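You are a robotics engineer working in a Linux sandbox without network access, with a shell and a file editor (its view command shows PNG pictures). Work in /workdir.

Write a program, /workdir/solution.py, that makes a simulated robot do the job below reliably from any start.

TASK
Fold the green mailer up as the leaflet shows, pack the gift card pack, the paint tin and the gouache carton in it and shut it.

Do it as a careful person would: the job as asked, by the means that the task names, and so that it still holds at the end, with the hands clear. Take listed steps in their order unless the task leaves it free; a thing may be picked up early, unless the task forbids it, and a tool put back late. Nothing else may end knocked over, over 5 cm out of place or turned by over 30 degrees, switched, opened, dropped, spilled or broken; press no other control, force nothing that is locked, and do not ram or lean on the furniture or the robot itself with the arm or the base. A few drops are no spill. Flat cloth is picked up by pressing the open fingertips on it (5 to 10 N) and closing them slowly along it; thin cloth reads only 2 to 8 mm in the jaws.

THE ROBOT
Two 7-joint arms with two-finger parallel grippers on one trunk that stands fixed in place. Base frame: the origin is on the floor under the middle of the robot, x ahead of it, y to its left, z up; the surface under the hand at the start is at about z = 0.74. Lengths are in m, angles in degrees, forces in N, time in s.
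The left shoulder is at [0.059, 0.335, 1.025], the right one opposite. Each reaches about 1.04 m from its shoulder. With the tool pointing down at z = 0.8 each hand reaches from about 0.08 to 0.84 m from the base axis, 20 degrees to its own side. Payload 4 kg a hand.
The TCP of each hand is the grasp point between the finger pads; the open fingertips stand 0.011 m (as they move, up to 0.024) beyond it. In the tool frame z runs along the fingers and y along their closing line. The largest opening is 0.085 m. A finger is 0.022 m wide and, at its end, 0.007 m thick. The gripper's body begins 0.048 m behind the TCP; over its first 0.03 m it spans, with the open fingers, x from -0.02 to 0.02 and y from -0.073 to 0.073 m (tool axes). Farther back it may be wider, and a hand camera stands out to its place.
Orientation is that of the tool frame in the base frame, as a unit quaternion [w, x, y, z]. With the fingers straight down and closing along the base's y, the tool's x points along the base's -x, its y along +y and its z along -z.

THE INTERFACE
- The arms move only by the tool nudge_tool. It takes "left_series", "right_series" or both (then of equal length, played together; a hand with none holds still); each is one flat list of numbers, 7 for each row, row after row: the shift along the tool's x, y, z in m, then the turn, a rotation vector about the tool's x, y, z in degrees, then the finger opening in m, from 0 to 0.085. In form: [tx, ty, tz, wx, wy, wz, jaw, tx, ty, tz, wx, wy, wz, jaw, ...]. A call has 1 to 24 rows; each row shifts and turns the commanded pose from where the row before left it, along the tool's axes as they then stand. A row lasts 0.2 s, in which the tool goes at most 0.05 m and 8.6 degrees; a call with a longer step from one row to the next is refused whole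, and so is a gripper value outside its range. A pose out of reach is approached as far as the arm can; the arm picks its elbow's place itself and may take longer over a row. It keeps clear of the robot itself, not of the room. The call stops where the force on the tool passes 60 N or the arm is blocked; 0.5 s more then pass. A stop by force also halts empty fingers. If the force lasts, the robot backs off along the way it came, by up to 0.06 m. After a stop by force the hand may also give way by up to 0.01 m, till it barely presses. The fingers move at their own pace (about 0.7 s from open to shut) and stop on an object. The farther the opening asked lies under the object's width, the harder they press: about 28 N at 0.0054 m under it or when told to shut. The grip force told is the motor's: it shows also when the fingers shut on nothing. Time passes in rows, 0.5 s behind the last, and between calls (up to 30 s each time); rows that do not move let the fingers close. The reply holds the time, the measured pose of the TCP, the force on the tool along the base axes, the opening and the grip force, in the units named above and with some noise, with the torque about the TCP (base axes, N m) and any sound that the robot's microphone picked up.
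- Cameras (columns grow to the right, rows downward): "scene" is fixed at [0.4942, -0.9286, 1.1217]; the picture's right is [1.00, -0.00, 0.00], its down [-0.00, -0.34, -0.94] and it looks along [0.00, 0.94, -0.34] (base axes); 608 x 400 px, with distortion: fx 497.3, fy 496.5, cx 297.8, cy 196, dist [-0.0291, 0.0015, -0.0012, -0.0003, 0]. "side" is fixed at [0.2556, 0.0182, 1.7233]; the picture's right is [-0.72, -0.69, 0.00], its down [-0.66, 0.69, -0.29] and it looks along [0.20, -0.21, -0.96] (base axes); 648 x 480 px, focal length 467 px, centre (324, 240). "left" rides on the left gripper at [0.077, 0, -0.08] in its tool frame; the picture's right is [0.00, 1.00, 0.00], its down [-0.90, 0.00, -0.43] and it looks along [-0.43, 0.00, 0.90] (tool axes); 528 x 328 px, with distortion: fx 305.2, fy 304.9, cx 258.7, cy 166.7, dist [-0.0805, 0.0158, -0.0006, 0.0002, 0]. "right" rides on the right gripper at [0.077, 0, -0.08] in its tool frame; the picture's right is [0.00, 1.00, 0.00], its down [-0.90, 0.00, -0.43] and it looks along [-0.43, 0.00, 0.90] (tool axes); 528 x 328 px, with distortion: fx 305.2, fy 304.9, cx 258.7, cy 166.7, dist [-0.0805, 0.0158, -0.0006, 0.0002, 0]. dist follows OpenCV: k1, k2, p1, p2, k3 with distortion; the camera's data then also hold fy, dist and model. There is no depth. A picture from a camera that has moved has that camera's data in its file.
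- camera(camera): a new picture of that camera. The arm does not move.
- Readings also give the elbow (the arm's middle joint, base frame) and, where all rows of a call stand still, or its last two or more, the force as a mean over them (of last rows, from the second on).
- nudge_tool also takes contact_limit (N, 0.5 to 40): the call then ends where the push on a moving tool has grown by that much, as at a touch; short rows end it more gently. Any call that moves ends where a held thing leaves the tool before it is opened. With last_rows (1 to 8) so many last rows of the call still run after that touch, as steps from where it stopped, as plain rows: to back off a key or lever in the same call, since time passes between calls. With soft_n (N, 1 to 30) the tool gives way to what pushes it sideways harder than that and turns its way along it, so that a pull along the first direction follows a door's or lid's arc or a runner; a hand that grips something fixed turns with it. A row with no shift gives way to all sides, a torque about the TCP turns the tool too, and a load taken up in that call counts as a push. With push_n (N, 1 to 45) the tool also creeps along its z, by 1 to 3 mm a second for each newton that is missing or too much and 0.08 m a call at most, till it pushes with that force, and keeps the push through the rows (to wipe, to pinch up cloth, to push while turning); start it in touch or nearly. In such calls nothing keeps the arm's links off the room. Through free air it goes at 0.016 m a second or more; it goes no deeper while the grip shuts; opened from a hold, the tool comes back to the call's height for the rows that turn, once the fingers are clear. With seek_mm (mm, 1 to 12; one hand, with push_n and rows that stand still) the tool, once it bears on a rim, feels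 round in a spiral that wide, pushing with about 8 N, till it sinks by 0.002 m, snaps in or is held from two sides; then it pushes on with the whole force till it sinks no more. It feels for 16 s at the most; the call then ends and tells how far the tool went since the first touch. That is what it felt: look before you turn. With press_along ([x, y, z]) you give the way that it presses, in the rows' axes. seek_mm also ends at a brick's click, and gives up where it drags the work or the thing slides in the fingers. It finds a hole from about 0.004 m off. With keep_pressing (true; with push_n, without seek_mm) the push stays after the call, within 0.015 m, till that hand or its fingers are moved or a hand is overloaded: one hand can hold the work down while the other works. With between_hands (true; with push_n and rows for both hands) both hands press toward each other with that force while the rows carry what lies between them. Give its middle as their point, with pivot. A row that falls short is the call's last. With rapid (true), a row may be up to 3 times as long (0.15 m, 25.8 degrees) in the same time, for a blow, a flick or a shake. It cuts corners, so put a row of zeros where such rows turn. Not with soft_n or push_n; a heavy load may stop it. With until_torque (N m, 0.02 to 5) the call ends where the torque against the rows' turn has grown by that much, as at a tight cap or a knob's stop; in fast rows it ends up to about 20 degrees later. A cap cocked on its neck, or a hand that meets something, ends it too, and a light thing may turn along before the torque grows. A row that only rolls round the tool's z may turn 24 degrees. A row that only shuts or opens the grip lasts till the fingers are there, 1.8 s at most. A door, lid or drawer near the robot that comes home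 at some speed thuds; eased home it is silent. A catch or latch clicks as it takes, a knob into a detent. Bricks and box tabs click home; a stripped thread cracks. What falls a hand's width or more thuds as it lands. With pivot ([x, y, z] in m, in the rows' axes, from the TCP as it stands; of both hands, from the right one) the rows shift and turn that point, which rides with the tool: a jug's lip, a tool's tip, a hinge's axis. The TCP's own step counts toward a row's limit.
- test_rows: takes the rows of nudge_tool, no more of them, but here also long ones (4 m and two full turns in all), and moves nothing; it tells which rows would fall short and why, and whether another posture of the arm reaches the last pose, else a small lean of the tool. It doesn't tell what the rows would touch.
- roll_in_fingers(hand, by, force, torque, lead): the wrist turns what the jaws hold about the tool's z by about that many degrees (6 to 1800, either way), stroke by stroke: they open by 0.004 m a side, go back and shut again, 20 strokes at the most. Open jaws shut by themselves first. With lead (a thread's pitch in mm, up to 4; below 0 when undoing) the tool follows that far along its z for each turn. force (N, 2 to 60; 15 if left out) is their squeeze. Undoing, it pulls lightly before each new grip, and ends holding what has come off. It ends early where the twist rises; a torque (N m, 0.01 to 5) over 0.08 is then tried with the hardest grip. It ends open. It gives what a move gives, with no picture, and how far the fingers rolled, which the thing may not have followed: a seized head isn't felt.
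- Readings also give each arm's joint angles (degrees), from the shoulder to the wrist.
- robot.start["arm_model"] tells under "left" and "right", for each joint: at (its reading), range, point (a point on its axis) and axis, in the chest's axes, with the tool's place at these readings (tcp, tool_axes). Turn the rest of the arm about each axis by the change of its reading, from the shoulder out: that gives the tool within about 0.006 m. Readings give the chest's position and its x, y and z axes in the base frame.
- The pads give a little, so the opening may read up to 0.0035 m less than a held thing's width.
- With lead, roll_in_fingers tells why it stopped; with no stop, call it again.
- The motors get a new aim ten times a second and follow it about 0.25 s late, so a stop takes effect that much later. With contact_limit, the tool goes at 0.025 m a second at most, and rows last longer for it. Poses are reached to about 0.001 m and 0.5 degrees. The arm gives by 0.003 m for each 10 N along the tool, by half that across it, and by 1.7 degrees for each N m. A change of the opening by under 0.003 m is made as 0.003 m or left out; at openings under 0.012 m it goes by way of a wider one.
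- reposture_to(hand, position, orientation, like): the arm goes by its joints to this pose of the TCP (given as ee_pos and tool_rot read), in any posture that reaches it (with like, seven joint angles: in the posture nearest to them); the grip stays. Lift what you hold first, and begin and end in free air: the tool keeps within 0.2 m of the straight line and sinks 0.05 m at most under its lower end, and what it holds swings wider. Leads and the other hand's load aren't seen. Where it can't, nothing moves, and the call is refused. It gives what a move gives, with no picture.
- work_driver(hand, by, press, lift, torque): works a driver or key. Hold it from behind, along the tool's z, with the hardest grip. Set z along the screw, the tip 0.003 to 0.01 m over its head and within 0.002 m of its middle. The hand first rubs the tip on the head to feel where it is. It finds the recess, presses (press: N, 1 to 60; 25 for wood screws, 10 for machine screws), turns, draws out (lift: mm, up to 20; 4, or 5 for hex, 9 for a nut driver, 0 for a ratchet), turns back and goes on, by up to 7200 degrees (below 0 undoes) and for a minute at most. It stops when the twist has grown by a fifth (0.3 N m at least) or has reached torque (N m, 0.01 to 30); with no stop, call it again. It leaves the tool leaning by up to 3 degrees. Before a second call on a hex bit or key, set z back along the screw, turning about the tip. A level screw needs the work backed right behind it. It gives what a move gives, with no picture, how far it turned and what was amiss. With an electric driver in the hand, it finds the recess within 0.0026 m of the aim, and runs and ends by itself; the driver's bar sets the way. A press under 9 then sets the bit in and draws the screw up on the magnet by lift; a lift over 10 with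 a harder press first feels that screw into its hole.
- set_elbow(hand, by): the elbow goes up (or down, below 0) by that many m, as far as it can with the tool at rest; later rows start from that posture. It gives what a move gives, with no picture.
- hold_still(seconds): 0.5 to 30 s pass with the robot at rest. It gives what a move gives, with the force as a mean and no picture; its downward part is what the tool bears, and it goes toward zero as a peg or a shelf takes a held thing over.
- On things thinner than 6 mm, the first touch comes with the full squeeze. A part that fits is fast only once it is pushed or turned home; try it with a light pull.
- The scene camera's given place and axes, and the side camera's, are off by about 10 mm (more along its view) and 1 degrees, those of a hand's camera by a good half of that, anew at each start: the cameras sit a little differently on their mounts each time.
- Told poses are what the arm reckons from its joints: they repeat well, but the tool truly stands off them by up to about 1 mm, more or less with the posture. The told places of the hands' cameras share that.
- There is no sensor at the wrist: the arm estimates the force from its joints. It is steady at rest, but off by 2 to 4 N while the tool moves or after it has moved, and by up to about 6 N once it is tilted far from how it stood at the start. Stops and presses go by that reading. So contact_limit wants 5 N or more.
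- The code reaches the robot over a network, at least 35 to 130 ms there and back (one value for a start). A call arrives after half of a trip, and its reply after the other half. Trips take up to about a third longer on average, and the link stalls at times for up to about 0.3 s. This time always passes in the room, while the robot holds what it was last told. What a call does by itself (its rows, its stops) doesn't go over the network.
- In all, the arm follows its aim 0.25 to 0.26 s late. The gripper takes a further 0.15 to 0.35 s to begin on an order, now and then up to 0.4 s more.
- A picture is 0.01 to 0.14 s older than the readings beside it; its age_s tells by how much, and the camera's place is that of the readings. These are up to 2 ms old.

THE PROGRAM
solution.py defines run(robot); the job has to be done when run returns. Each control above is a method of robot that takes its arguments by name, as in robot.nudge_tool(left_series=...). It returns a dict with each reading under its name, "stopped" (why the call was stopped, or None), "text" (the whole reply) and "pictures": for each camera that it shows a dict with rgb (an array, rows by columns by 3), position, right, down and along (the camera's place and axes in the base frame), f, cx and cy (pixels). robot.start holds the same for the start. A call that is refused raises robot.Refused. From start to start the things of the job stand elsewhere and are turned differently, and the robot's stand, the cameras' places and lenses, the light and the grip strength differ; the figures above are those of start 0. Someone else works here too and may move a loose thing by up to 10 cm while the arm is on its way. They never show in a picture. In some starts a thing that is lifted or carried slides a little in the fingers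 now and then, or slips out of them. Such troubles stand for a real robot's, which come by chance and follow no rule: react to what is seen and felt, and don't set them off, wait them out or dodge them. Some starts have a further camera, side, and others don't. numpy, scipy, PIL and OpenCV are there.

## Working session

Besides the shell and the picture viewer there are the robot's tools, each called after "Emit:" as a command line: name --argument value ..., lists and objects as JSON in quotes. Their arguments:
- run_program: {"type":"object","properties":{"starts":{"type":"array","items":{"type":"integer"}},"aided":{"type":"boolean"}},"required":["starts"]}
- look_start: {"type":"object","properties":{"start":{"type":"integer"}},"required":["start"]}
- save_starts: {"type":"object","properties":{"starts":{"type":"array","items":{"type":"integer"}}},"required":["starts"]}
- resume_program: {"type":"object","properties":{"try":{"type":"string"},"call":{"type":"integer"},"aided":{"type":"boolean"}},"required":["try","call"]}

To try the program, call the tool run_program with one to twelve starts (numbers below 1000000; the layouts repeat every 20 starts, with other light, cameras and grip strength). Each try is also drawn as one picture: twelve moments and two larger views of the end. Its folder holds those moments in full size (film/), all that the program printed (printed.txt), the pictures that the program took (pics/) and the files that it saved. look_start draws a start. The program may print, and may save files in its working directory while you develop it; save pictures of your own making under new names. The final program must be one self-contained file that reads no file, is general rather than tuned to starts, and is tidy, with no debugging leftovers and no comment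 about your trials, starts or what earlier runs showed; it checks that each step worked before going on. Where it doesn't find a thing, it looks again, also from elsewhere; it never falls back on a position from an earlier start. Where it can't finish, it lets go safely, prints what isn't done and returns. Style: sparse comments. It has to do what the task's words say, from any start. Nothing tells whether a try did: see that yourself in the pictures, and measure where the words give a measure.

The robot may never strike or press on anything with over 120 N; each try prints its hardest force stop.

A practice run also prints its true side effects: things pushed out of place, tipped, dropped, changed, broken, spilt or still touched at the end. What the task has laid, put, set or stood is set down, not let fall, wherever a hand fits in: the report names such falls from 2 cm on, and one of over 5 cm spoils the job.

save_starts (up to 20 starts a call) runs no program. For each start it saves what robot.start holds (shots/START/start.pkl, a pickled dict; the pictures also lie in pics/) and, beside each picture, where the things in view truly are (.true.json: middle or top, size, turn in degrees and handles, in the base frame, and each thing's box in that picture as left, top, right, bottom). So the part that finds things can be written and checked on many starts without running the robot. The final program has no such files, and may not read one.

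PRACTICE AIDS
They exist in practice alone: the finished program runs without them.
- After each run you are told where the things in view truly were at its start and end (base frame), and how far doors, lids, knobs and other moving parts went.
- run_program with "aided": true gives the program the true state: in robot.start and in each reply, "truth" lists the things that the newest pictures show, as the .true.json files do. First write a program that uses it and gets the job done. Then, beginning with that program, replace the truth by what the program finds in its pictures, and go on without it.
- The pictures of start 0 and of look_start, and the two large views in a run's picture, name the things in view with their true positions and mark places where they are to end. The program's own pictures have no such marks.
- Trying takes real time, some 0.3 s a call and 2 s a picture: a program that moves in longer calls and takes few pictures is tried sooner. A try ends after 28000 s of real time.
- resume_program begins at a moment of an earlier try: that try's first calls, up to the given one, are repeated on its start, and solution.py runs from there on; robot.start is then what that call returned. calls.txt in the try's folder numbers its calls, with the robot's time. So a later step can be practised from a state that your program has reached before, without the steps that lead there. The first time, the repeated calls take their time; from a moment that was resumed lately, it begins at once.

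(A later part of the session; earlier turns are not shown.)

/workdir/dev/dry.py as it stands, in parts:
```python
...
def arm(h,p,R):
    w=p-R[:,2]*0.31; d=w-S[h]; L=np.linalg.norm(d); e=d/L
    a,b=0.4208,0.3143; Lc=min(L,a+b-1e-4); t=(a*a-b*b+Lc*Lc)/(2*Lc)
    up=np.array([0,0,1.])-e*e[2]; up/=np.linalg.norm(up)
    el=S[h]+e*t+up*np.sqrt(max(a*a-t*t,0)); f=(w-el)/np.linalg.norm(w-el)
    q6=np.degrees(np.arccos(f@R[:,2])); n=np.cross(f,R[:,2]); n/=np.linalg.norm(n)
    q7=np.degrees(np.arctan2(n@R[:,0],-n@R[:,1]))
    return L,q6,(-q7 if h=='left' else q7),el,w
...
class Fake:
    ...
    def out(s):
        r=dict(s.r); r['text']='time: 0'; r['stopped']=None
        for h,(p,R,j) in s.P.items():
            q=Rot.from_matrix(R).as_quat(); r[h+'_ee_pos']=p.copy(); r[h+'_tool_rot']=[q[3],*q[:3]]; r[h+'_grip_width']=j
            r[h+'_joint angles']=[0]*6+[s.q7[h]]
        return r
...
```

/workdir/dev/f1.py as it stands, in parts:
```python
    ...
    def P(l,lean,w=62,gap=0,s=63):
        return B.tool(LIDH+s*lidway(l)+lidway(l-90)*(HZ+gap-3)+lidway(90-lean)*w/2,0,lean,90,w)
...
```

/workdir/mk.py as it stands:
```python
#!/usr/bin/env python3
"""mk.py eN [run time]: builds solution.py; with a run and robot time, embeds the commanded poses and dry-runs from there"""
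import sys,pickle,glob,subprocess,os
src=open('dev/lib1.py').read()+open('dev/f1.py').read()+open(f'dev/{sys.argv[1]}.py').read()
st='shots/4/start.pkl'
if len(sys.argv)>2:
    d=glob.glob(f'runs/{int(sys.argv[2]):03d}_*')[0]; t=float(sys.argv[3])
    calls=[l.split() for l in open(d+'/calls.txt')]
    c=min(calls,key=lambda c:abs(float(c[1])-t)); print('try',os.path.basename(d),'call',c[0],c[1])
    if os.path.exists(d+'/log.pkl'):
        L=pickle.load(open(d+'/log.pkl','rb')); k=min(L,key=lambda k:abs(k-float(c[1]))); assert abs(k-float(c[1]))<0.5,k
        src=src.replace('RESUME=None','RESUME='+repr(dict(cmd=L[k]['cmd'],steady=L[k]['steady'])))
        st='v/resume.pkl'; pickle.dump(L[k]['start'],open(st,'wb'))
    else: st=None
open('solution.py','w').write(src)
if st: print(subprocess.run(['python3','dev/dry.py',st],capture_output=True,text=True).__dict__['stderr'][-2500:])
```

```bash
cd /workdir; cat dev/dry.py; cat dev/viz.py; ls dev runs | head -100
```

```text
"""dry run: python3 dev/dry.py [state.json]; checks reach / wrist / clearance of every row of solution.py"""
import sys,json,pickle,re,numpy as np,inspect
from scipy.spatial.transform import Rotation as Rot
S={'left':np.array([0.06,0.335,1.025]),'right':np.array([0.06,-0.335,1.025])}
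def ext(w): return -0.033+np.sqrt(0.0575**2-(w/2-0.0057)**2)
def arm(h,p,R):
    w=p-R[:,2]*0.31; d=w-S[h]; L=np.linalg.norm(d); e=d/L
    a,b=0.4208,0.3143; Lc=min(L,a+b-1e-4); t=(a*a-b*b+Lc*Lc)/(2*Lc)
    up=np.array([0,0,1.])-e*e[2]; up/=np.linalg.norm(up)
    el=S[h]+e*t+up*np.sqrt(max(a*a-t*t,0)); f=(w-el)/np.linalg.norm(w-el)
    q6=np.degrees(np.arccos(f@R[:,2])); n=np.cross(f,R[:,2]); n/=np.linalg.norm(n)
    q7=np.degrees(np.arctan2(n@R[:,0],-n@R[:,1]))
    return L,q6,(-q7 if h=='left' else q7),el,w
def balls(h,p,R,j):
    t=p+R[:,2]*ext(j); w=j*500; o=[]
    for s in (1,-1):
        o+=[(0,s*(w+4),8,8),(0,s*(w+5),25,10),(0,s*(w*0.9+16),48,13),(0,s*(w*0.55+32),70,15),(0,s*(w*0.3+44),88,17)]
    o+=[(0,0,85,22),(0,0,125,38),(0,0,165,42),(0,0,210,45),(0,0,270,46),(0,0,330,50),(78,0,118,24),(-38,0,122,18),(60,25,183,22),(60,-25,183,22)]
    o=np.array(o)/1000; c=t+o[:,:1]*R[:,0]+o[:,1:2]*R[:,1]-o[:,2:3]*R[:,2]; r=o[:,3]
    _,_,_,el,wr=arm(h,p,R)
    c=np.vstack([c]+[wr+(el-wr)*k for k in (.2,.4,.6,.8,1)]); r=np.r_[r,[.045]*5]
    return c,r
class Refused(Exception): pass
class Fake:
    Refused=Refused
    def __init__(s,start):
        s.start=start; s.r=dict(start); s.P={}; s.n=0; s.q7={}
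        for h in S:
            q=start[h+'_tool_rot']; s.P[h]=[np.array(start[h+'_ee_pos'],float),Rot.from_quat([*q[1:],q[0]]).as_matrix(),start[h+'_grip_width']]
            s.q7[h]=start[h+'_joint angles'][6]
    def out(s):
        r=dict(s.r); r['text']='time: 0'; r['stopped']=None
        for h,(p,R,j) in s.P.items():
            q=Rot.from_matrix(R).as_quat(); r[h+'_ee_pos']=p.copy(); r[h+'_tool_rot']=[q[3],*q[:3]]; r[h+'_grip_width']=j
            r[h+'_joint angles']=[0]*6+[s.q7[h]]
        return r
    def nudge_tool(s,left_series=None,right_series=None,**kw):
        s.n+=1; rows={h:np.reshape(x,(-1,7)) for h,x in (('left',left_series),('right',right_series)) if x is not None}
        bad={}
        def flag(k,v,low=False): bad[k]=round(float((min if low else max)(bad.get(k,v),v)),3)
        for i in range(len(next(iter(rows.values())))):
            s.r['time']+=0.2
            for h,x in rows.items():
                p,R,j=s.P[h]; x=x[i]
                assert np.linalg.norm(x[:3])<=0.05 and (np.linalg.norm(x[3:6])<=8.6 or (np.linalg.norm(x[3:5])<1e-6 and abs(x[5])<=24)) and 0<=x[6]<=0.085,x
                s.P[h]=[p+R@x[:3],R@Rot.from_rotvec(np.radians(x[3:6])).as_matrix(),x[6]]
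                L,q6,q7,el,w=arm(h,*s.P[h][:2])
                s.q7[h]+=(q7-s.q7[h]+180)%360-180
                if L>0.712: flag(h+' far',L)
                if L<0.26: flag(h+' near',L,True)
                if q6>108: flag(h+' q6',q6)
                if q6<12: flag(h+' q6 low',q6,True)
                if abs(s.q7[h])>165: flag(h+' q7',abs(s.q7[h]))
                if np.hypot(el[0]+.06,el[1])<0.13 or np.hypot(w[0]+.06,w[1])<0.14: flag(h+' pole',np.hypot(el[0]+.06,el[1]),True)
                c,r=balls(h,*s.P[h]); z=(c[:,2]-r)[[2,3,4]+list(range(7,len(r)))].min()
                if z<0.745: flag(h+' low',z-0.74,True)
                if (c[:,0]+r-0.35*np.clip(c[:,2]-0.76,0,1)).max()>0.66: flag(h+' leaflet',(c[:,0]+r-0.35*np.clip(c[:,2]-0.76,0,1)).max())
            (a,ra),(b,rb)=[balls(h,*s.P[h]) for h in S]
            D=np.linalg.norm(a[:,None]-b[None],axis=2)-ra[:,None]-rb[None]
            if D.min()<0.012: flag('hands %d-%d'%np.unravel_index(D.argmin(),D.shape),D.min(),True)
        s.r['time']+=0.5
        if bad:
            fr=[f for f in inspect.stack() if f.filename=='<string>' and f.function not in('go','wait','hold')]
            print('DRY',s.n,fr[0].function,fr[0].lineno,SRC[fr[0].lineno-1].strip()[:60],bad,file=sys.stderr)
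        return s.out()
    def camera(s,camera):
        r=s.out(); r['pictures']={camera:s.start['pictures'].get(camera)}; return r
    def hold_still(s,seconds): return s.out()
if __name__=='__main__':
    src=open('solution.py').read(); SRC=src.split('\n'); ns={}; exec(src,ns)
    st=pickle.load(open(sys.argv[1],'rb'))
    if 'truth' not in st:
        t=json.load(open(sys.argv[1].replace('start.pkl','pics/000_side.true.json'))); st['truth']=t if isinstance(t,list) else t['things']
    f=Fake(st)
    import io,contextlib
    with contextlib.redirect_stdout(io.StringIO()): ns['run'](f)
    print('dry ok',f.n,'calls',round(f.r['time']-st['time']),'s')
import cv2,json,numpy as np
def load(p):
    c=json.load(open(p+'.json')); c['rgb']=cv2.imread(p+'.png')[:,:,::-1].copy(); return c
def project(c,P):
    P=np.asarray(P,float); d=P-np.array(c['position'])
    z=d@np.array(c['along']); x=d@np.array(c['right'])/z; y=d@np.array(c['down'])/z
    k1,k2,p1,p2,k3=c.get('dist',[0]*5); r2=x*x+y*y; k=1+k1*r2+k2*r2**2+k3*r2**3
    xd=x*k+2*p1*x*y+p2*(r2+2*x*x); yd=y*k+p1*(r2+2*y*y)+2*p2*x*y
    return np.stack([c['f']*xd+c['cx'],c.get('fy',c['f'])*yd+c['cy']],-1)
def rect(c,o,yaw,z,ur=(-.24,.24),vr=(-.14,.30),res=0.0004):
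    u,v=np.meshgrid(np.arange(ur[0],ur[1],res),np.arange(vr[1],vr[0],-res))
    a=np.radians(yaw); P=np.stack([o[0]+u*np.cos(a)-v*np.sin(a),o[1]+u*np.sin(a)+v*np.cos(a),u*0+z],-1)
    q=project(c,P).astype(np.float32)
    return cv2.remap(c['rgb'],q[...,0],q[...,1],cv2.INTER_CUBIC)
dev:
dry.py
e0.py
e1.py
e10.py
e11.py
e12.py
e13.py
e14.py
e15.py
e16.py
e17.py
e18.py
e2.py
e20.py
e21.py
e3.py
e4.py
e5.py
e6.py
e7.py
e8.py
e9.py
f1.py
lib0.py
lib1.py
pole.py
viz.py

runs:
002_start4
003_start4
004_start4
005_start4
006_start4
007_start4
008_start4
009_start4
010_start4
011_start4
012_start4
013_start4
014_start4
015_start4
016_start4
017_start4
018_start4
019_start4
020_start4
021_start4
022_start4
023_start4
024_start4
025_start4
026_start4
027_start4
028_start4
029_start4
030_start4
031_start4
032_start4
033_start4
034_start4
035_start4
036_start4
037_start4
038_start4
039_start4
040_start4
041_start4
042_start4
043_start4
```

```bash
cd /workdir; python3 - <<'E'
s=open('dev/dry.py').read()
s=s.replace("    def hold_still(s,seconds)","""    def reposture_to(s,hand,position,orientation,like=None):
        q=orientation; s.P[hand]=[np.array(position,float),Rot.from_quat([*q[1:],q[0]]).as_matrix(),s.P[hand][2]]
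        s.q7[hand]=arm(hand,*s.P[hand][:2])[2]
        return s.out()
    def hold_still(s,seconds)""")
open('dev/dry.py','w').write(s)
E
./mk.py e21; cat shots/4/pics/000_side.true.json | head -c 3000
```

```text
DRY 1 run 303 g.go(left=W(0.36,0.02,1.10,180),right=W(0.36,-0.26,1.10,180) {'right q7': 168.69}

{"time_s": 0.0, "things": [{"name": "green mailer", "centre": [0.453, -0.18, 0.741], "size": [0.176, 0.108, 0.003], "yaw": -98.0, "tilt": 0, "foot_top_z": [0.74, 0.743], "box": [335, 198, 431, 272]}, {"name": "gift card pack", "centre": [0.484, 0.228, 0.752], "size": [0.085, 0.054, 0.016], "yaw": -92.0, "tilt": 0, "foot_top_z": [0.744, 0.76], "box": [180, 299, 232, 345]}, {"name": "green mailer inside", "top": [0.457, -0.181, 0.743], "size": [0.132, 0.081], "yaw": -98.0}, {"name": "paint tin", "centre": [0.394, 0.227, 0.752], "size": [0.072, 0.05, 0.017], "yaw": -87.0, "tilt": 0, "foot_top_z": [0.744, 0.761], "box": [205, 339, 251, 382]}, {"name": "gouache carton", "centre": [0.567, 0.228, 0.753], "size": [0.092, 0.026, 0.019], "yaw": -88.0, "tilt": 0, "foot_top_z": [0.744, 0.763], "box": [163, 269, 211, 306]}, {"name": "green mailer back wall", "centre": [0.538, -0.192, 0.741], "moves": "turns", "axis": [-0.14, -0.99, 0.0], "pivot": [0.507, -0.188, 0.741], "now": -0.0, "shut_open": [90.0, 0.0], "box": [324, 176, 405, 228]}, {"name": "green mailer left back ear", "centre": [0.551, -0.084, 0.741], "handles": [[0.55, -0.065, 0.741]], "moves": "turns", "axis": [0.99, -0.14, 0.0], "pivot": [0.55, -0.108, 0.741], "now": 0.0, "shut_open": [90.0, 0.0], "box": [307, 205, 336, 235]}, {"name": "goods tray", "centre": [0.479, 0.228, 0.745], "size": [0.16, 0.28, 0.011], "yaw": -90.0, "tilt": 0, "foot_top_z": [0.74, 0.751], "box": [145, 250, 276, 407]}, {"name": "green mailer left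 outer wall", "centre": [0.469, -0.061, 0.741], "moves": "turns", "axis": [0.99, -0.14, 0.0], "pivot": [0.465, -0.093, 0.741], "now": -0.0, "shut_open": [90.0, 0.0], "box": [308, 229, 357, 285]}, {"name": "green mailer lid", "centre": [0.621, -0.203, 0.741], "moves": "turns", "axis": [-0.14, -0.99, 0.0], "pivot": [0.569, -0.196, 0.741], "now": -0.0, "shut_open": [90.0, 0.0], "box": [308, 142, 389, 203]}, {"name": "green mailer left lid wing", "centre": [0.635, -0.104, 0.741], "handles": [[0.648, -0.083, 0.741]], "moves": "turns", "axis": [0.99, -0.14, 0.0], "pivot": [0.63, -0.127, 0.741], "now": 0.0, "shut_open": [90.0, 0.0], "box": [291, 168, 327, 204]}, {"name": "green mailer left wall top", "centre": [0.474, -0.027, 0.741], "moves": "turns", "axis": [0.99, -0.14, 0.0], "pivot": [0.474, -0.03, 0.741], "now": 0.0, "shut_open": [90.0, 0.0], "box": [306, 241, 329, 284]}, {"name": "green mailer right back ear", "centre": [0.522, -0.299, 0.741], "handles": [[0.515, -0.317, 0.741]], "moves": "turns", "axis": [-0.99, 0.14, 0.0], "pivot": [0.527, -0.276, 0.741], "now": 0.0, "shut_open": [90.0, 0.0], "box": [393, 173, 423, 198]}, {"name": "green mailer front wall", "centre": [0.369, -0.169, 0.741], "moves": "turns", "axis": [0.14, 0.99, 0.0], "pivot": [0.4, -0.173, 0.741], "now": 0.0, "shut_open": [90.0, 0.0], "box": [358, 240, 444, 298]}, {"name": "green mailer left inner wall", "centre": [0.479, 0.007, 0.741], "handles": [[0.482, 0.03, 0.741]], "moves": "turns", "axis": [0.99, -0.14, 0.0]
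```

Emit:
run_program --starts '[0,1,2,3,4,5,6,7,8,9]' --aided true

```text
start 0: the program ran to its end; ended at 20 s after 12 calls; force stops 0; side effects: none; picture: runs/044_start0/film.png
truly, at the start (base frame, m): green mailer middle [0.42, -0.192, 0.741], turned -130.0 degrees; gift card pack middle [0.451, 0.145, 0.752], turned -82.0 degrees; green mailer inside top [0.423, -0.194, 0.743], turned -130.0 degrees; paint tin middle [0.362, 0.129, 0.752], turned -77.0 degrees; gouache carton middle [0.533, 0.159, 0.753], turned -78.0 degrees; goods tray middle [0.446, 0.144, 0.745], turned -80.0 degrees; green mailer back wall middle [0.485, -0.247, 0.741], turned to -0.0 degrees (shut 90.0, open 0.0); green mailer lid middle [0.549, -0.301, 0.741], turned to -0.0 degrees (shut 90.0, open 0.0); green mailer right back ear middle [0.414, -0.329, 0.741], turned to 0.0 degrees (shut 90.0, open 0.0); green mailer right lid wing middle [0.485, -0.378, 0.741], turned to 0.0 degrees (shut 90.0, open 0.0); green mailer left back ear middle [0.554, -0.163, 0.741], turned to 0.0 degrees (shut 90.0, open 0.0); green mailer right outer wall middle [0.343, -0.283, 0.741], turned to -0.0 degrees (shut 90.0, open 0.0); green mailer left lid wing middle [0.614, -0.224, 0.741], turned to 0.0 degrees (shut 90.0, open 0.0); green mailer left outer wall middle [0.497, -0.1, 0.741], turned to -0.0 degrees (shut 90.0, open 0.0); green mailer tuck flap middle [0.611, -0.352, 0.741], turned to -0.0 degrees (shut 90.0, open 0.0); green mailer right wall top middle [0.32, -0.31, 0.741], turned to 0.0 degrees (shut 90.0, open 0.0)
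truly, at the end (base frame, m): green mailer middle [0.42, -0.192, 0.741], turned -130.0 degrees; gift card pack middle [0.451, 0.145, 0.752], turned -82.0 degrees; green mailer inside top [0.423, -0.194, 0.743], turned -130.0 degrees; paint tin middle [0.362, 0.129, 0.752], turned -77.0 degrees; gouache carton middle [0.533, 0.159, 0.753], turned -78.0 degrees; green mailer left front ear middle [0.425, -0.054, 0.741], turned to -0.0 degrees (shut 90.0, open 0.0); goods tray middle [0.446, 0.144, 0.745], turned -80.0 degrees; green mailer left outer wall middle [0.497, -0.1, 0.741], turned to -0.0 degrees (shut 90.0, open 0.0); green mailer left wall top middle [0.52, -0.073, 0.741], turned to 0.0 degrees (shut 90.0, open 0.0); green mailer front wall middle [0.355, -0.137, 0.741], turned to 0.0 degrees (shut 90.0, open 0.0); green mailer left inner wall middle [0.542, -0.047, 0.741], turned to 0.0 degrees (shut 90.0, open 0.0); green mailer left back ear middle [0.554, -0.163, 0.741], turned to 0.0 degrees (shut 90.0, open 0.0); green mailer back wall middle [0.485, -0.247, 0.741], turned to -0.0 degrees (shut 90.0, open 0.0); green mailer right front ear middle [0.285, -0.221, 0.741], turned to -0.0 degrees (shut 90.0, open 0.0); green mailer right outer wall middle [0.343, -0.283, 0.741], turned to -0.0 degrees (shut 90.0, open 0.0); green mailer left lid wing middle [0.614, -0.224, 0.741], turned to 0.0 degrees (shut 90.0, open 0.0)
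truly, parts that move: green mailer back wall turns from 90 (shut) to 0 (open) degrees: -0 at the start, -0 to -0 on the way, -0 at the end; green mailer lid turns from 90 (shut) to 0 (open) degrees: -0 at the start, -0 to -0 on the way, -0 at the end; green mailer right back ear turns from 90 (shut) to 0 (open) degrees: 0 at the start, 0 to 0 on the way, 0 at the end; green mailer right lid wing turns from 90 (shut) to 0 (open) degrees: 0 at the start, 0 to 0 on the way, 0 at the end; green mailer left back ear turns from 90 (shut) to 0 (open) degrees: 0 at the start, 0 to 0 on the way, 0 at the end; green mailer right outer wall turns from 90 (shut) to 0 (open) degrees: -0 at the start, -0 to -0 on the way, -0 at the end; green mailer left lid wing turns from 90 (shut) to 0 (open) degrees: 0 at the start, 0 to 0 on the way, 0 at the end; green mailer left outer wall turns from 90 (shut) to 0 (open) degrees: -0 at the start, -0 to -0 on the way, -0 at the end
   q [-14.0, 17.0, -40.4, 84.3, 11.0, 82.7, 153.5] [-39.2, 30.7, -81.2, 85.6, 30.4, 89.2, 139.1]
[2] t=2 posture | l [450 220 329] F=[0 2 0] w=85.0 | r [450 -260 329] F=[1 2 -1] w=85.0 [0.42, -0.192, 0.741] -130 0 
   q [16.5, 21.7, -44.5, 76.1, 15.0, 88.2, 120.7] [-60.2, 21.1, -97.8, 95.3, 20.8, 88.0, 140.9]
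   q [22.5, 21.8, -23.7, 71.3, 8.5, 88.8, 44.6] [-30.9, 9.2, -36.4, 88.3, 5.3, 84.6, -95.7]
   q [25.8, 9.4, 7.7, 86.2, -1.4, 84.6, -108.3] [2.3, 37.7, -75.9, 69.3, 36.6, 98.2, 21.6]

start 1: the program ran to its end; ended at 19 s after 12 calls; force stops 0; side effects: none; picture: runs/044_start1/film.png
truly, at the start (base frame, m): green mailer middle [0.475, -0.233, 0.741], turned -41.0 degrees; gift card pack middle [0.485, 0.167, 0.752], turned -80.0 degrees; green mailer inside top [0.478, -0.23, 0.743], turned -41.0 degrees; paint tin middle [0.397, 0.149, 0.752], turned -75.0 degrees; gouache carton middle [0.566, 0.184, 0.753], turned -76.0 degrees; green mailer back wall middle [0.531, -0.169, 0.741], turned to -0.0 degrees (shut 90.0, open 0.0); green mailer front wall middle [0.419, -0.297, 0.741], turned to 0.0 degrees (shut 90.0, open 0.0); green mailer right outer wall middle [0.565, -0.313, 0.741], turned to -0.0 degrees (shut 90.0, open 0.0); green mailer right back ear middle [0.612, -0.242, 0.741], turned to 0.0 degrees (shut 90.0, open 0.0); green mailer left outer wall middle [0.385, -0.154, 0.741], turned to -0.0 degrees (shut 90.0, open 0.0); green mailer right front ear middle [0.501, -0.368, 0.741], turned to -0.0 degrees (shut 90.0, open 0.0); green mailer left back ear middle [0.449, -0.098, 0.741], turned to 0.0 degrees (shut 90.0, open 0.0); green mailer right wall top middle [0.591, -0.336, 0.741], turned to 0.0 degrees (shut 90.0, open 0.0); green mailer left front ear middle [0.338, -0.225, 0.741], turned to -0.0 degrees (shut 90.0, open 0.0); green mailer lid middle [0.587, -0.106, 0.741], turned to -0.0 degrees (shut 90.0, open 0.0); green mailer left wall top middle [0.359, -0.131, 0.741], turned to 0.0 degrees (shut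 90.0, open 0.0)
truly, at the end (base frame, m): green mailer middle [0.475, -0.233, 0.741], turned -41.0 degrees; gift card pack middle [0.485, 0.167, 0.752], turned -80.0 degrees; green mailer inside top [0.478, -0.23, 0.743], turned -41.0 degrees; paint tin middle [0.397, 0.149, 0.752], turned -75.0 degrees; gouache carton middle [0.566, 0.184, 0.753], turned -76.0 degrees; goods tray middle [0.48, 0.166, 0.745], turned -78.0 degrees; green mailer left back ear middle [0.449, -0.098, 0.741], turned to 0.0 degrees (shut 90.0, open 0.0); green mailer left lid wing middle [0.512, -0.04, 0.741], turned to 0.0 degrees (shut 90.0, open 0.0); green mailer left wall top middle [0.359, -0.131, 0.741], turned to 0.0 degrees (shut 90.0, open 0.0); green mailer left inner wall middle [0.333, -0.108, 0.741], turned to 0.0 degrees (shut 90.0, open 0.0); green mailer left outer wall middle [0.385, -0.154, 0.741], turned to -0.0 degrees (shut 90.0, open 0.0); green mailer back wall middle [0.531, -0.169, 0.741], turned to -0.0 degrees (shut 90.0, open 0.0); green mailer lid middle [0.587, -0.106, 0.741], turned to -0.0 degrees (shut 90.0, open 0.0); green mailer left front ear middle [0.338, -0.225, 0.741], turned to -0.0 degrees (shut 90.0, open 0.0); green mailer tuck flap middle [0.64, -0.046, 0.741], turned to -0.0 degrees (shut 90.0, open 0.0); green mailer front wall middle [0.419, -0.297, 0.741], turned to 0.0 degrees (shut 90.0, open 0.0)
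truly, parts that move: green mailer back wall turns from 90 (shut) to 0 (open) degrees: -0 at the start, -0 to -0 on the way, -0 at the end; green mailer front wall turns from 90 (shut) to 0 (open) degrees: 0 at the start, 0 to 0 on the way, 0 at the end; green mailer right outer wall turns from 90 (shut) to 0 (open) degrees: -0 at the start, -0 to -0 on the way, -0 at the end; green mailer right back ear turns from 90 (shut) to 0 (open) degrees: 0 at the start, 0 to 0 on the way, 0 at the end; green mailer left outer wall turns from 90 (shut) to 0 (open) degrees: -0 at the start, -0 to -0 on the way, -0 at the end; green mailer right front ear turns from 90 (shut) to 0 (open) degrees: -0 at the start, -0 to -0 on the way, -0 at the end; green mailer left back ear turns from 90 (shut) to 0 (open) degrees: 0 at the start, 0 to 0 on the way, 0 at the end; green mailer right wall top turns from 90 (shut) to 0 (open) degrees: 0 at the start, 0 to 0 on the way, 0 at the end
   q [-13.8, 17.0, -40.2, 84.3, 11.0, 82.7, 153.4] [-38.9, 30.3, -80.0, 85.3, 29.6, 89.1, 139.9]
[2] t=4 posture | l [450 220 329] F=[1 -2 0] w=85.0 | r [450 -261 329] F=[0 0 0] w=85.0 [0.475, -0.233, 0.741] -41 0 
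   q [16.8, 21.5, -44.5, 76.3, 15.1, 88.2, 120.2] [-61.0, 20.5, -98.2, 95.8, 20.4, 87.3, 141.3]
   q [22.7, 21.6, -23.7, 71.7, 8.7, 88.5, 44.6] [-31.8, 8.9, -37.5, 88.7, 5.5, 84.0, -95.9]
   q [25.9, 9.2, 7.5, 86.5, -1.1, 84.3, -108.7] [2.5, 37.2, -75.2, 69.5, 36.5, 97.9, 21.5]

start 2: the program ran to its end; ended at 20 s after 12 calls; force stops 0; side effects: none; picture: runs/044_start2/film.png
truly, at the start (base frame, m): green mailer middle [0.355, -0.181, 0.741], turned -97.0 degrees; gift card pack middle [0.396, 0.164, 0.752], turned -93.0 degrees; green mailer inside top [0.359, -0.182, 0.743], turned -97.0 degrees; paint tin middle [0.306, 0.166, 0.752], turned -88.0 degrees; gouache carton middle [0.479, 0.163, 0.753], turned -89.0 degrees; green mailer right lid wing middle [0.511, -0.302, 0.741], turned to 0.0 degrees (shut 90.0, open 0.0); green mailer lid middle [0.523, -0.203, 0.741], turned to -0.0 degrees (shut 90.0, open 0.0); green mailer right back ear middle [0.425, -0.3, 0.741], turned to 0.0 degrees (shut 90.0, open 0.0); green mailer tuck flap middle [0.603, -0.213, 0.741], turned to -0.0 degrees (shut 90.0, open 0.0); green mailer back wall middle [0.44, -0.192, 0.741], turned to -0.0 degrees (shut 90.0, open 0.0); green mailer right outer wall middle [0.34, -0.3, 0.741], turned to -0.0 degrees (shut 90.0, open 0.0); green mailer left lid wing middle [0.536, -0.103, 0.741], turned to 0.0 degrees (shut 90.0, open 0.0); green mailer right wall top middle [0.335, -0.335, 0.741], turned to 0.0 degrees (shut 90.0, open 0.0); goods tray middle [0.391, 0.165, 0.745], turned -91.0 degrees; green mailer right inner wall middle [0.331, -0.369, 0.741], turned to 0.0 degrees (shut 90.0, open 0.0); green mailer left back ear middle [0.453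, -0.084, 0.741], turned to 0.0 degrees (shut 90.0, open 0.0)
truly, at the end (base frame, m): green mailer middle [0.355, -0.181, 0.741], turned -97.0 degrees; gift card pack middle [0.396, 0.164, 0.752], turned -93.0 degrees; green mailer inside top [0.359, -0.182, 0.743], turned -97.0 degrees; paint tin middle [0.306, 0.166, 0.752], turned -88.0 degrees; gouache carton middle [0.479, 0.163, 0.753], turned -89.0 degrees; goods tray middle [0.391, 0.165, 0.745], turned -91.0 degrees; green mailer left wall top middle [0.375, -0.027, 0.741], turned to 0.0 degrees (shut 90.0, open 0.0); green mailer left outer wall middle [0.371, -0.062, 0.741], turned to -0.0 degrees (shut 90.0, open 0.0); green mailer left back ear middle [0.453, -0.084, 0.741], turned to 0.0 degrees (shut 90.0, open 0.0); green mailer left inner wall middle [0.38, 0.007, 0.741], turned to 0.0 degrees (shut 90.0, open 0.0); green mailer left lid wing middle [0.536, -0.103, 0.741], turned to 0.0 degrees (shut 90.0, open 0.0); green mailer left front ear middle [0.286, -0.062, 0.741], turned to -0.0 degrees (shut 90.0, open 0.0); green mailer back wall middle [0.44, -0.192, 0.741], turned to -0.0 degrees (shut 90.0, open 0.0); green mailer lid middle [0.523, -0.203, 0.741], turned to -0.0 degrees (shut 90.0, open 0.0); green mailer front wall middle [0.271, -0.17, 0.741], turned to 0.0 degrees (shut 90.0, open 0.0); green mailer tuck flap middle [0.603, -0.213, 0.741], turned to -0.0 degrees (shut 90.0, open 0.0)
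truly, parts that move: green mailer right lid wing turns from 90 (shut) to 0 (open) degrees: 0 at the start, 0 to 0 on the way, 0 at the end; green mailer lid turns from 90 (shut) to 0 (open) degrees: -0 at the start, -0 to -0 on the way, -0 at the end; green mailer right back ear turns from 90 (shut) to 0 (open) degrees: 0 at the start, 0 to 0 on the way, 0 at the end; green mailer tuck flap turns from 90 (shut) to 0 (open) degrees: -0 at the start, -0 to -0 on the way, -0 at the end; green mailer back wall turns from 90 (shut) to 0 (open) degrees: -0 at the start, -0 to -0 on the way, -0 at the end; green mailer right outer wall turns from 90 (shut) to 0 (open) degrees: -0 at the start, -0 to -0 on the way, -0 at the end; green mailer left lid wing turns from 90 (shut) to 0 (open) degrees: 0 at the start, 0 to 0 on the way, 0 at the end; green mailer right wall top turns from 90 (shut) to 0 (open) degrees: 0 at the start, 0 to 0 on the way, 0 at the end
   q [-16.5, 17.8, -44.2, 84.3, 12.4, 83.0, 152.1] [-39.0, 30.1, -80.0, 85.4, 29.5, 89.0, 139.8]
[2] t=3 posture | l [450 220 329] F=[0 -1 -1] w=85.0 | r [449 -260 329] F=[0 -1 0] w=85.0 [0.355, -0.181, 0.741] -97 0 
   q [15.5, 22.4, -47.2, 76.0, 16.4, 88.5, 119.0] [-60.5, 20.4, -97.3, 95.5, 20.3, 87.5, 141.6]
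   q [21.5, 21.9, -25.9, 71.7, 9.6, 88.4, 43.9] [-30.6, 9.1, -36.2, 88.6, 5.5, 84.2, -95.9]
   q [24.6, 9.3, 6.0, 86.3, -1.0, 84.2, -108.7] [2.4, 37.3, -75.1, 69.3, 36.2, 97.9, 22.1]

start 3: the program ran to its end; ended at 19 s after 12 calls; force stops 0; side effects: none; picture: runs/044_start3/film.png
truly, at the start (base frame, m): green mailer middle [0.411, -0.177, 0.741], turned -102.0 degrees; gift card pack middle [0.469, 0.169, 0.752], turned -89.0 degrees; green mailer inside top [0.415, -0.178, 0.743], turned -102.0 degrees; paint tin middle [0.379, 0.165, 0.752], turned -84.0 degrees; gouache carton middle [0.552, 0.173, 0.753], turned -85.0 degrees; goods tray middle [0.464, 0.169, 0.745], turned -87.0 degrees; green mailer back wall middle [0.494, -0.195, 0.741], turned to -0.0 degrees (shut 90.0, open 0.0); green mailer left inner wall middle [0.45, 0.008, 0.741], turned to 0.0 degrees (shut 90.0, open 0.0); green mailer left outer wall middle [0.436, -0.06, 0.741], turned to -0.0 degrees (shut 90.0, open 0.0); green mailer left back ear middle [0.516, -0.089, 0.741], turned to 0.0 degrees (shut 90.0, open 0.0); green mailer front wall middle [0.327, -0.159, 0.741], turned to 0.0 degrees (shut 90.0, open 0.0); green mailer left wall top middle [0.443, -0.026, 0.741], turned to 0.0 degrees (shut 90.0, open 0.0); green mailer left front ear middle [0.351, -0.053, 0.741], turned to -0.0 degrees (shut 90.0, open 0.0); green mailer right outer wall middle [0.385, -0.295, 0.741], turned to -0.0 degrees (shut 90.0, open 0.0); green mailer right back ear middle [0.47, -0.301, 0.741], turned to 0.0 degrees (shut 90.0, open 0.0); green mailer lid middle [0.576, -0.213, 0.741], turned to -0.0 degrees (shut 90.0, open 0.0)
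truly, at the end (base frame, m): green mailer middle [0.411, -0.177, 0.741], turned -102.0 degrees; gift card pack middle [0.469, 0.169, 0.752], turned -89.0 degrees; green mailer inside top [0.415, -0.178, 0.743], turned -102.0 degrees; paint tin middle [0.379, 0.165, 0.752], turned -84.0 degrees; gouache carton middle [0.552, 0.173, 0.753], turned -85.0 degrees; green mailer left outer wall middle [0.436, -0.06, 0.741], turned to -0.0 degrees (shut 90.0, open 0.0); green mailer left wall top middle [0.443, -0.026, 0.741], turned to 0.0 degrees (shut 90.0, open 0.0); goods tray middle [0.464, 0.169, 0.745], turned -87.0 degrees; green mailer left inner wall middle [0.45, 0.008, 0.741], turned to 0.0 degrees (shut 90.0, open 0.0); green mailer left front ear middle [0.351, -0.053, 0.741], turned to -0.0 degrees (shut 90.0, open 0.0); green mailer left back ear middle [0.516, -0.089, 0.741], turned to 0.0 degrees (shut 90.0, open 0.0); green mailer front wall middle [0.327, -0.159, 0.741], turned to 0.0 degrees (shut 90.0, open 0.0); green mailer back wall middle [0.494, -0.195, 0.741], turned to -0.0 degrees (shut 90.0, open 0.0); green mailer left lid wing middle [0.598, -0.115, 0.741], turned to 0.0 degrees (shut 90.0, open 0.0); green mailer lid middle [0.576, -0.213, 0.741], turned to -0.0 degrees (shut 90.0, open 0.0); green mailer right front ear middle [0.306, -0.266, 0.741], turned to -0.0 degrees (shut 90.0, open 0.0)
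truly, parts that move: green mailer back wall turns from 90 (shut) to 0 (open) degrees: -0 at the start, -0 to -0 on the way, -0 at the end; green mailer left inner wall turns from 90 (shut) to 0 (open) degrees: 0 at the start, 0 to 0 on the way, 0 at the end; green mailer left outer wall turns from 90 (shut) to 0 (open) degrees: -0 at the start, -0 to -0 on the way, -0 at the end; green mailer left back ear turns from 90 (shut) to 0 (open) degrees: 0 at the start, 0 to 0 on the way, 0 at the end; green mailer front wall turns from 90 (shut) to 0 (open) degrees: 0 at the start, 0 to 0 on the way, 0 at the end; green mailer left wall top turns from 90 (shut) to 0 (open) degrees: 0 at the start, 0 to 0 on the way, 0 at the end; green mailer left front ear turns from 90 (shut) to 0 (open) degrees: -0 at the start, -0 to -0 on the way, -0 at the end; green mailer right outer wall turns from 90 (shut) to 0 (open) degrees: -0 at the start, -0 to -0 on the way, -0 at the end
   q [-13.9, 16.9, -40.3, 84.4, 10.9, 82.6, 153.4] [-38.8, 30.5, -80.3, 85.3, 29.9, 89.3, 139.6]
[2] t=4 posture | l [450 220 329] F=[2 1 0] w=85.0 | r [450 -260 329] F=[0 0 -1] w=85.0 [0.411, -0.177, 0.741] -102 0 
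   q [16.8, 21.7, -44.4, 76.0, 15.2, 88.3, 120.3] [-61.5, 20.8, -98.9, 96.0, 20.9, 87.2, 141.0]
   q [22.5, 21.6, -23.7, 71.7, 8.5, 88.4, 44.7] [-31.9, 8.9, -37.4, 88.9, 5.4, 83.8, -95.9]
   q [25.9, 9.6, 7.8, 86.0, -1.5, 84.7, -108.2] [2.2, 37.3, -75.5, 69.6, 36.4, 97.9, 21.5]

start 4: the program ran to its end; ended at 21 s after 12 calls; force stops 0; side effects: none; picture: runs/044_start4/film.png
truly, at the start (base frame, m): green mailer middle [0.453, -0.18, 0.741], turned -98.0 degrees; gift card pack middle [0.484, 0.228, 0.752], turned -92.0 degrees; green mailer inside top [0.457, -0.181, 0.743], turned -98.0 degrees; paint tin middle [0.394, 0.227, 0.752], turned -87.0 degrees; gouache carton middle [0.567, 0.228, 0.753], turned -88.0 degrees; green mailer back wall middle [0.538, -0.192, 0.741], turned to -0.0 degrees (shut 90.0, open 0.0); green mailer left back ear middle [0.551, -0.084, 0.741], turned to 0.0 degrees (shut 90.0, open 0.0); goods tray middle [0.479, 0.228, 0.745], turned -90.0 degrees; green mailer left outer wall middle [0.469, -0.061, 0.741], turned to -0.0 degrees (shut 90.0, open 0.0); green mailer lid middle [0.621, -0.203, 0.741], turned to -0.0 degrees (shut 90.0, open 0.0); green mailer left lid wing middle [0.635, -0.104, 0.741], turned to 0.0 degrees (shut 90.0, open 0.0); green mailer left wall top middle [0.474, -0.027, 0.741], turned to 0.0 degrees (shut 90.0, open 0.0); green mailer right back ear middle [0.522, -0.299, 0.741], turned to 0.0 degrees (shut 90.0, open 0.0); green mailer front wall middle [0.369, -0.169, 0.741], turned to 0.0 degrees (shut 90.0, open 0.0); green mailer left inner wall middle [0.479, 0.007, 0.741], turned to 0.0 degrees (shut 90.0, open 0.0); green mailer left front ear middle [0.385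, -0.061, 0.741], turned to -0.0 degrees (shut 90.0, open 0.0)
truly, at the end (base frame, m): green mailer middle [0.453, -0.18, 0.741], turned -98.0 degrees; gift card pack middle [0.484, 0.228, 0.752], turned -92.0 degrees; green mailer inside top [0.457, -0.181, 0.743], turned -98.0 degrees; paint tin middle [0.394, 0.227, 0.752], turned -87.0 degrees; gouache carton middle [0.567, 0.228, 0.753], turned -88.0 degrees; green mailer left front ear middle [0.385, -0.061, 0.741], turned to -0.0 degrees (shut 90.0, open 0.0); green mailer left outer wall middle [0.469, -0.061, 0.741], turned to -0.0 degrees (shut 90.0, open 0.0); green mailer left wall top middle [0.474, -0.027, 0.741], turned to 0.0 degrees (shut 90.0, open 0.0); goods tray middle [0.479, 0.228, 0.745], turned -90.0 degrees; green mailer left inner wall middle [0.479, 0.007, 0.741], turned to 0.0 degrees (shut 90.0, open 0.0); green mailer left back ear middle [0.551, -0.084, 0.741], turned to 0.0 degrees (shut 90.0, open 0.0); green mailer front wall middle [0.369, -0.169, 0.741], turned to 0.0 degrees (shut 90.0, open 0.0); green mailer back wall middle [0.538, -0.192, 0.741], turned to -0.0 degrees (shut 90.0, open 0.0); green mailer left lid wing middle [0.635, -0.104, 0.741], turned to 0.0 degrees (shut 90.0, open 0.0); green mailer right front ear middle [0.355, -0.276, 0.741], turned to -0.0 degrees (shut 90.0, open 0.0); green mailer lid middle [0.621, -0.203, 0.741], turned to -0.0 degrees (shut 90.0, open 0.0)
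truly, parts that move: green mailer back wall turns from 90 (shut) to 0 (open) degrees: -0 at the start, -0 to -0 on the way, -0 at the end; green mailer left back ear turns from 90 (shut) to 0 (open) degrees: 0 at the start, 0 to 0 on the way, 0 at the end; green mailer left outer wall turns from 90 (shut) to 0 (open) degrees: -0 at the start, -0 to -0 on the way, -0 at the end; green mailer lid turns from 90 (shut) to 0 (open) degrees: -0 at the start, -0 to -0 on the way, -0 at the end; green mailer left lid wing turns from 90 (shut) to 0 (open) degrees: 0 at the start, 0 to 0 on the way, 0 at the end; green mailer left wall top turns from 90 (shut) to 0 (open) degrees: 0 at the start, 0 to 0 on the way, 0 at the end; green mailer right back ear turns from 90 (shut) to 0 (open) degrees: 0 at the start, 0 to 0 on the way, 0 at the end; green mailer front wall turns from 90 (shut) to 0 (open) degrees: 0 at the start, 0 to 0 on the way, 0 at the end
   q [-14.1, 17.1, -40.6, 84.3, 11.1, 82.7, 153.3] [-39.2, 30.2, -80.2, 85.4, 29.5, 88.9, 140.2]
[2] t=4 posture | l [450 220 329] F=[0 0 0] w=85.0 | r [450 -260 329] F=[-1 0 -1] w=85.0 [0.453, -0.18, 0.741] -98 0 
   q [16.3, 21.6, -44.8, 76.3, 15.0, 88.1, 120.4] [-59.9, 20.3, -97.0, 95.4, 20.5, 87.7, 141.3]
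   q [22.4, 21.7, -24.0, 71.5, 8.6, 88.6, 44.7] [-30.6, 9.0, -36.6, 88.6, 5.8, 84.3, -96.5]
   q [25.7, 9.3, 7.3, 86.3, -1.0, 84.4, -108.8] [2.6, 37.9, -75.8, 69.3, 37.2, 98.3, 21.1]

start 5: the program ran to its end; ended at 19 s after 12 calls; force stops 0; side effects: none; picture: runs/044_start5/film.png
truly, at the start (base frame, m): green mailer middle [0.522, -0.192, 0.741], turned -134.0 degrees; gift card pack middle [0.507, 0.229, 0.752], turned -81.0 degrees; green mailer inside top [0.525, -0.194, 0.743], turned -134.0 degrees; paint tin middle [0.418, 0.212, 0.752], turned -76.0 degrees; gouache carton middle [0.588, 0.245, 0.753], turned -77.0 degrees; green mailer front wall middle [0.461, -0.133, 0.741], turned to 0.0 degrees (shut 90.0, open 0.0); green mailer back wall middle [0.585, -0.251, 0.741], turned to -0.0 degrees (shut 90.0, open 0.0); green mailer left outer wall middle [0.605, -0.105, 0.741], turned to -0.0 degrees (shut 90.0, open 0.0); green mailer right outer wall middle [0.44, -0.278, 0.741], turned to -0.0 degrees (shut 90.0, open 0.0); green mailer left front ear middle [0.536, -0.055, 0.741], turned to -0.0 degrees (shut 90.0, open 0.0); green mailer right front ear middle [0.387, -0.212, 0.741], turned to -0.0 degrees (shut 90.0, open 0.0); green mailer left back ear middle [0.658, -0.171, 0.741], turned to 0.0 degrees (shut 90.0, open 0.0); green mailer right back ear middle [0.508, -0.328, 0.741], turned to 0.0 degrees (shut 90.0, open 0.0); green mailer left wall top middle [0.629, -0.079, 0.741], turned to 0.0 degrees (shut 90.0, open 0.0); green mailer right wall top middle [0.416, -0.304, 0.741], turned to 0.0 degrees (shut 90.0, open 0.0); goods tray middle [0.502, 0.228, 0.745], turned -79.0 degrees
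truly, at the end (base frame, m): green mailer middle [0.522, -0.192, 0.741], turned -134.0 degrees; gift card pack middle [0.507, 0.229, 0.752], turned -81.0 degrees; green mailer inside top [0.525, -0.194, 0.743], turned -134.0 degrees; paint tin middle [0.418, 0.212, 0.752], turned -76.0 degrees; gouache carton middle [0.588, 0.245, 0.753], turned -77.0 degrees; goods tray middle [0.502, 0.228, 0.745], turned -79.0 degrees; green mailer front wall middle [0.461, -0.133, 0.741], turned to 0.0 degrees (shut 90.0, open 0.0); green mailer left front ear middle [0.536, -0.055, 0.741], turned to -0.0 degrees (shut 90.0, open 0.0); green mailer right front ear middle [0.387, -0.212, 0.741], turned to -0.0 degrees (shut 90.0, open 0.0); green mailer left outer wall middle [0.605, -0.105, 0.741], turned to -0.0 degrees (shut 90.0, open 0.0); green mailer left wall top middle [0.629, -0.079, 0.741], turned to 0.0 degrees (shut 90.0, open 0.0); green mailer left inner wall middle [0.653, -0.054, 0.741], turned to 0.0 degrees (shut 90.0, open 0.0); green mailer right outer wall middle [0.44, -0.278, 0.741], turned to -0.0 degrees (shut 90.0, open 0.0); green mailer right wall top middle [0.416, -0.304, 0.741], turned to 0.0 degrees (shut 90.0, open 0.0); green mailer back wall middle [0.585, -0.251, 0.741], turned to -0.0 degrees (shut 90.0, open 0.0)
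truly, parts that move: green mailer front wall turns from 90 (shut) to 0 (open) degrees: 0 at the start, 0 to 0 on the way, 0 at the end; green mailer back wall turns from 90 (shut) to 0 (open) degrees: -0 at the start, -0 to -0 on the way, -0 at the end; green mailer left outer wall turns from 90 (shut) to 0 (open) degrees: -0 at the start, -0 to -0 on the way, -0 at the end; green mailer right outer wall turns from 90 (shut) to 0 (open) degrees: -0 at the start, -0 to -0 on the way, -0 at the end; green mailer left front ear turns from 90 (shut) to 0 (open) degrees: -0 at the start, -0 to -0 on the way, -0 at the end; green mailer right front ear turns from 90 (shut) to 0 (open) degrees: -0 at the start, -0 to -0 on the way, -0 at the end; green mailer left back ear turns from 90 (shut) to 0 (open) degrees: 0 at the start, 0 to 0 on the way, 0 at the end; green mailer right back ear turns from 90 (shut) to 0 (open) degrees: 0 at the start, 0 to 0 on the way, 0 at the end
   q [-14.3, 17.0, -40.8, 84.5, 11.1, 82.5, 153.4] [-39.2, 30.3, -80.6, 85.7, 29.9, 88.8, 139.6]
[2] t=4 posture | l [450 220 328] F=[1 -1 0] w=85.0 | r [450 -260 329] F=[0 -2 0] w=85.0 [0.522, -0.192, 0.741] -134 0 
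   q [17.1, 22.3, -44.7, 75.3, 15.5, 89.2, 120.0] [-60.0, 21.1, -97.7, 95.3, 20.8, 88.1, 140.9]
   q [22.4, 21.9, -23.9, 71.2, 8.4, 88.8, 44.9] [-30.6, 9.2, -36.2, 88.2, 5.4, 84.7, -95.8]
   q [25.9, 9.7, 7.8, 85.7, -1.4, 85.2, -108.3] [2.5, 37.3, -74.7, 68.9, 35.8, 98.1, 22.3]

start 6: the program ran to its end; ended at 19 s after 12 calls; force stops 0; side effects: none; picture: runs/044_start6/film.png
truly, at the start (base frame, m): green mailer middle [0.446, -0.133, 0.741], turned -118.0 degrees; gift card pack middle [0.448, 0.2, 0.752], turned -111.0 degrees; green mailer inside top [0.45, -0.135, 0.743], turned -118.0 degrees; paint tin middle [0.363, 0.23, 0.752], turned -106.0 degrees; gouache carton middle [0.526, 0.172, 0.753], turned -107.0 degrees; green mailer back wall middle [0.522, -0.174, 0.741], turned to -0.0 degrees (shut 90.0, open 0.0); green mailer right back ear middle [0.469, -0.269, 0.741], turned to 0.0 degrees (shut 90.0, open 0.0); green mailer lid middle [0.595, -0.214, 0.741], turned to -0.0 degrees (shut 90.0, open 0.0); green mailer right lid wing middle [0.548, -0.302, 0.741], turned to 0.0 degrees (shut 90.0, open 0.0); green mailer right outer wall middle [0.389, -0.239, 0.741], turned to -0.0 degrees (shut 90.0, open 0.0); green mailer right wall top middle [0.373, -0.27, 0.741], turned to 0.0 degrees (shut 90.0, open 0.0); green mailer left back ear middle [0.572, -0.077, 0.741], turned to 0.0 degrees (shut 90.0, open 0.0); goods tray middle [0.443, 0.201, 0.745], turned -109.0 degrees; green mailer right inner wall middle [0.357, -0.3, 0.741], turned to 0.0 degrees (shut 90.0, open 0.0); green mailer left lid wing middle [0.643, -0.125, 0.741], turned to 0.0 degrees (shut 90.0, open 0.0); green mailer tuck flap middle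 [0.666, -0.252, 0.741], turned to -0.0 degrees (shut 90.0, open 0.0)
truly, at the end (base frame, m): green mailer middle [0.446, -0.133, 0.741], turned -118.0 degrees; gift card pack middle [0.448, 0.2, 0.752], turned -111.0 degrees; green mailer inside top [0.45, -0.135, 0.743], turned -118.0 degrees; paint tin middle [0.363, 0.23, 0.752], turned -106.0 degrees; gouache carton middle [0.526, 0.172, 0.753], turned -107.0 degrees; goods tray middle [0.443, 0.201, 0.745], turned -109.0 degrees; green mailer left front ear middle [0.424, 0.002, 0.741], turned to -0.0 degrees (shut 90.0, open 0.0); green mailer front wall middle [0.371, -0.093, 0.741], turned to 0.0 degrees (shut 90.0, open 0.0); green mailer left outer wall middle [0.503, -0.028, 0.741], turned to -0.0 degrees (shut 90.0, open 0.0); green mailer left wall top middle [0.52, 0.003, 0.741], turned to 0.0 degrees (shut 90.0, open 0.0); green mailer left inner wall middle [0.536, 0.033, 0.741], turned to 0.0 degrees (shut 90.0, open 0.0); green mailer left back ear middle [0.572, -0.077, 0.741], turned to 0.0 degrees (shut 90.0, open 0.0); green mailer back wall middle [0.522, -0.174, 0.741], turned to -0.0 degrees (shut 90.0, open 0.0); green mailer right front ear middle [0.321, -0.189, 0.741], turned to -0.0 degrees (shut 90.0, open 0.0); green mailer right outer wall middle [0.389, -0.239, 0.741], turned to -0.0 degrees (shut 90.0, open 0.0); green mailer right wall top middle [0.373, -0.27, 0.741], turned to 0.0 degrees (shut 90.0, open 0.0)
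truly, parts that move: green mailer back wall turns from 90 (shut) to 0 (open) degrees: -0 at the start, -0 to -0 on the way, -0 at the end; green mailer right back ear turns from 90 (shut) to 0 (open) degrees: 0 at the start, 0 to 0 on the way, 0 at the end; green mailer lid turns from 90 (shut) to 0 (open) degrees: -0 at the start, -0 to -0 on the way, -0 at the end; green mailer right lid wing turns from 90 (shut) to 0 (open) degrees: 0 at the start, 0 to 0 on the way, 0 at the end; green mailer right outer wall turns from 90 (shut) to 0 (open) degrees: -0 at the start, -0 to -0 on the way, -0 at the end; green mailer right wall top turns from 90 (shut) to 0 (open) degrees: 0 at the start, 0 to 0 on the way, 0 at the end; green mailer left back ear turns from 90 (shut) to 0 (open) degrees: 0 at the start, 0 to 0 on the way, 0 at the end; green mailer right inner wall turns from 90 (shut) to 0 (open) degrees: 0 at the start, 0 to 0 on the way, 0 at the end
   q [-13.7, 17.2, -40.2, 84.1, 11.0, 82.9, 153.3] [-39.1, 30.2, -80.3, 85.4, 29.7, 89.0, 139.8]
[2] t=3 posture | l [450 220 329] F=[-1 1 0] w=85.0 | r [450 -261 329] F=[0 0 0] w=85.0 [0.446, -0.133, 0.741] -118 0 
   q [16.9, 21.6, -44.4, 76.0, 15.0, 88.5, 120.2] [-61.0, 20.8, -98.4, 95.7, 20.6, 87.5, 141.1]
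   q [22.3, 21.5, -23.9, 71.8, 8.3, 88.3, 45.1] [-31.4, 9.2, -37.1, 88.5, 5.5, 84.3, -95.6]
   q [25.5, 9.2, 7.5, 86.5, -1.6, 84.3, -108.3] [2.2, 37.8, -76.1, 69.6, 36.9, 98.2, 21.5]

start 7: the program ran to its end; ended at 18 s after 12 calls; force stops 0; side effects: none; picture: runs/044_start7/film.png
truly, at the start (base frame, m): green mailer middle [0.366, -0.242, 0.741], turned -91.0 degrees; gift card pack middle [0.443, 0.134, 0.752], turned -83.0 degrees; green mailer inside top [0.37, -0.242, 0.743], turned -91.0 degrees; paint tin middle [0.354, 0.119, 0.752], turned -78.0 degrees; gouache carton middle [0.525, 0.147, 0.753], turned -79.0 degrees; goods tray middle [0.438, 0.133, 0.745], turned -81.0 degrees; green mailer back wall middle [0.451, -0.243, 0.741], turned to -0.0 degrees (shut 90.0, open 0.0); green mailer right back ear middle [0.448, -0.352, 0.741], turned to 0.0 degrees (shut 90.0, open 0.0); green mailer lid middle [0.535, -0.244, 0.741], turned to -0.0 degrees (shut 90.0, open 0.0); green mailer right lid wing middle [0.534, -0.344, 0.741], turned to 0.0 degrees (shut 90.0, open 0.0); green mailer right outer wall middle [0.364, -0.362, 0.741], turned to -0.0 degrees (shut 90.0, open 0.0); green mailer left back ear middle [0.451, -0.134, 0.741], turned to 0.0 degrees (shut 90.0, open 0.0); green mailer left lid wing middle [0.537, -0.144, 0.741], turned to 0.0 degrees (shut 90.0, open 0.0); green mailer tuck flap middle [0.615, -0.245, 0.741], turned to -0.0 degrees (shut 90.0, open 0.0); green mailer right wall top middle [0.364, -0.397, 0.741], turned to 0.0 degrees (shut 90.0, open 0.0); green mailer right inner wall middle [0.363, -0.431, 0.741], turned to 0.0 degrees (shut 90.0, open 0.0)
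truly, at the end (base frame, m): green mailer middle [0.366, -0.242, 0.741], turned -91.0 degrees; gift card pack middle [0.443, 0.134, 0.752], turned -83.0 degrees; green mailer inside top [0.37, -0.242, 0.743], turned -91.0 degrees; paint tin middle [0.354, 0.119, 0.752], turned -78.0 degrees; gouache carton middle [0.525, 0.147, 0.753], turned -79.0 degrees; green mailer left inner wall middle [0.368, -0.053, 0.741], turned to 0.0 degrees (shut 90.0, open 0.0); goods tray middle [0.438, 0.133, 0.745], turned -81.0 degrees; green mailer left wall top middle [0.368, -0.087, 0.741], turned to 0.0 degrees (shut 90.0, open 0.0); green mailer left outer wall middle [0.367, -0.122, 0.741], turned to -0.0 degrees (shut 90.0, open 0.0); green mailer left back ear middle [0.451, -0.134, 0.741], turned to 0.0 degrees (shut 90.0, open 0.0); green mailer left lid wing middle [0.537, -0.144, 0.741], turned to 0.0 degrees (shut 90.0, open 0.0); green mailer left front ear middle [0.283, -0.132, 0.741], turned to -0.0 degrees (shut 90.0, open 0.0); green mailer back wall middle [0.451, -0.243, 0.741], turned to -0.0 degrees (shut 90.0, open 0.0); green mailer lid middle [0.535, -0.244, 0.741], turned to -0.0 degrees (shut 90.0, open 0.0); green mailer front wall middle [0.281, -0.241, 0.741], turned to 0.0 degrees (shut 90.0, open 0.0)
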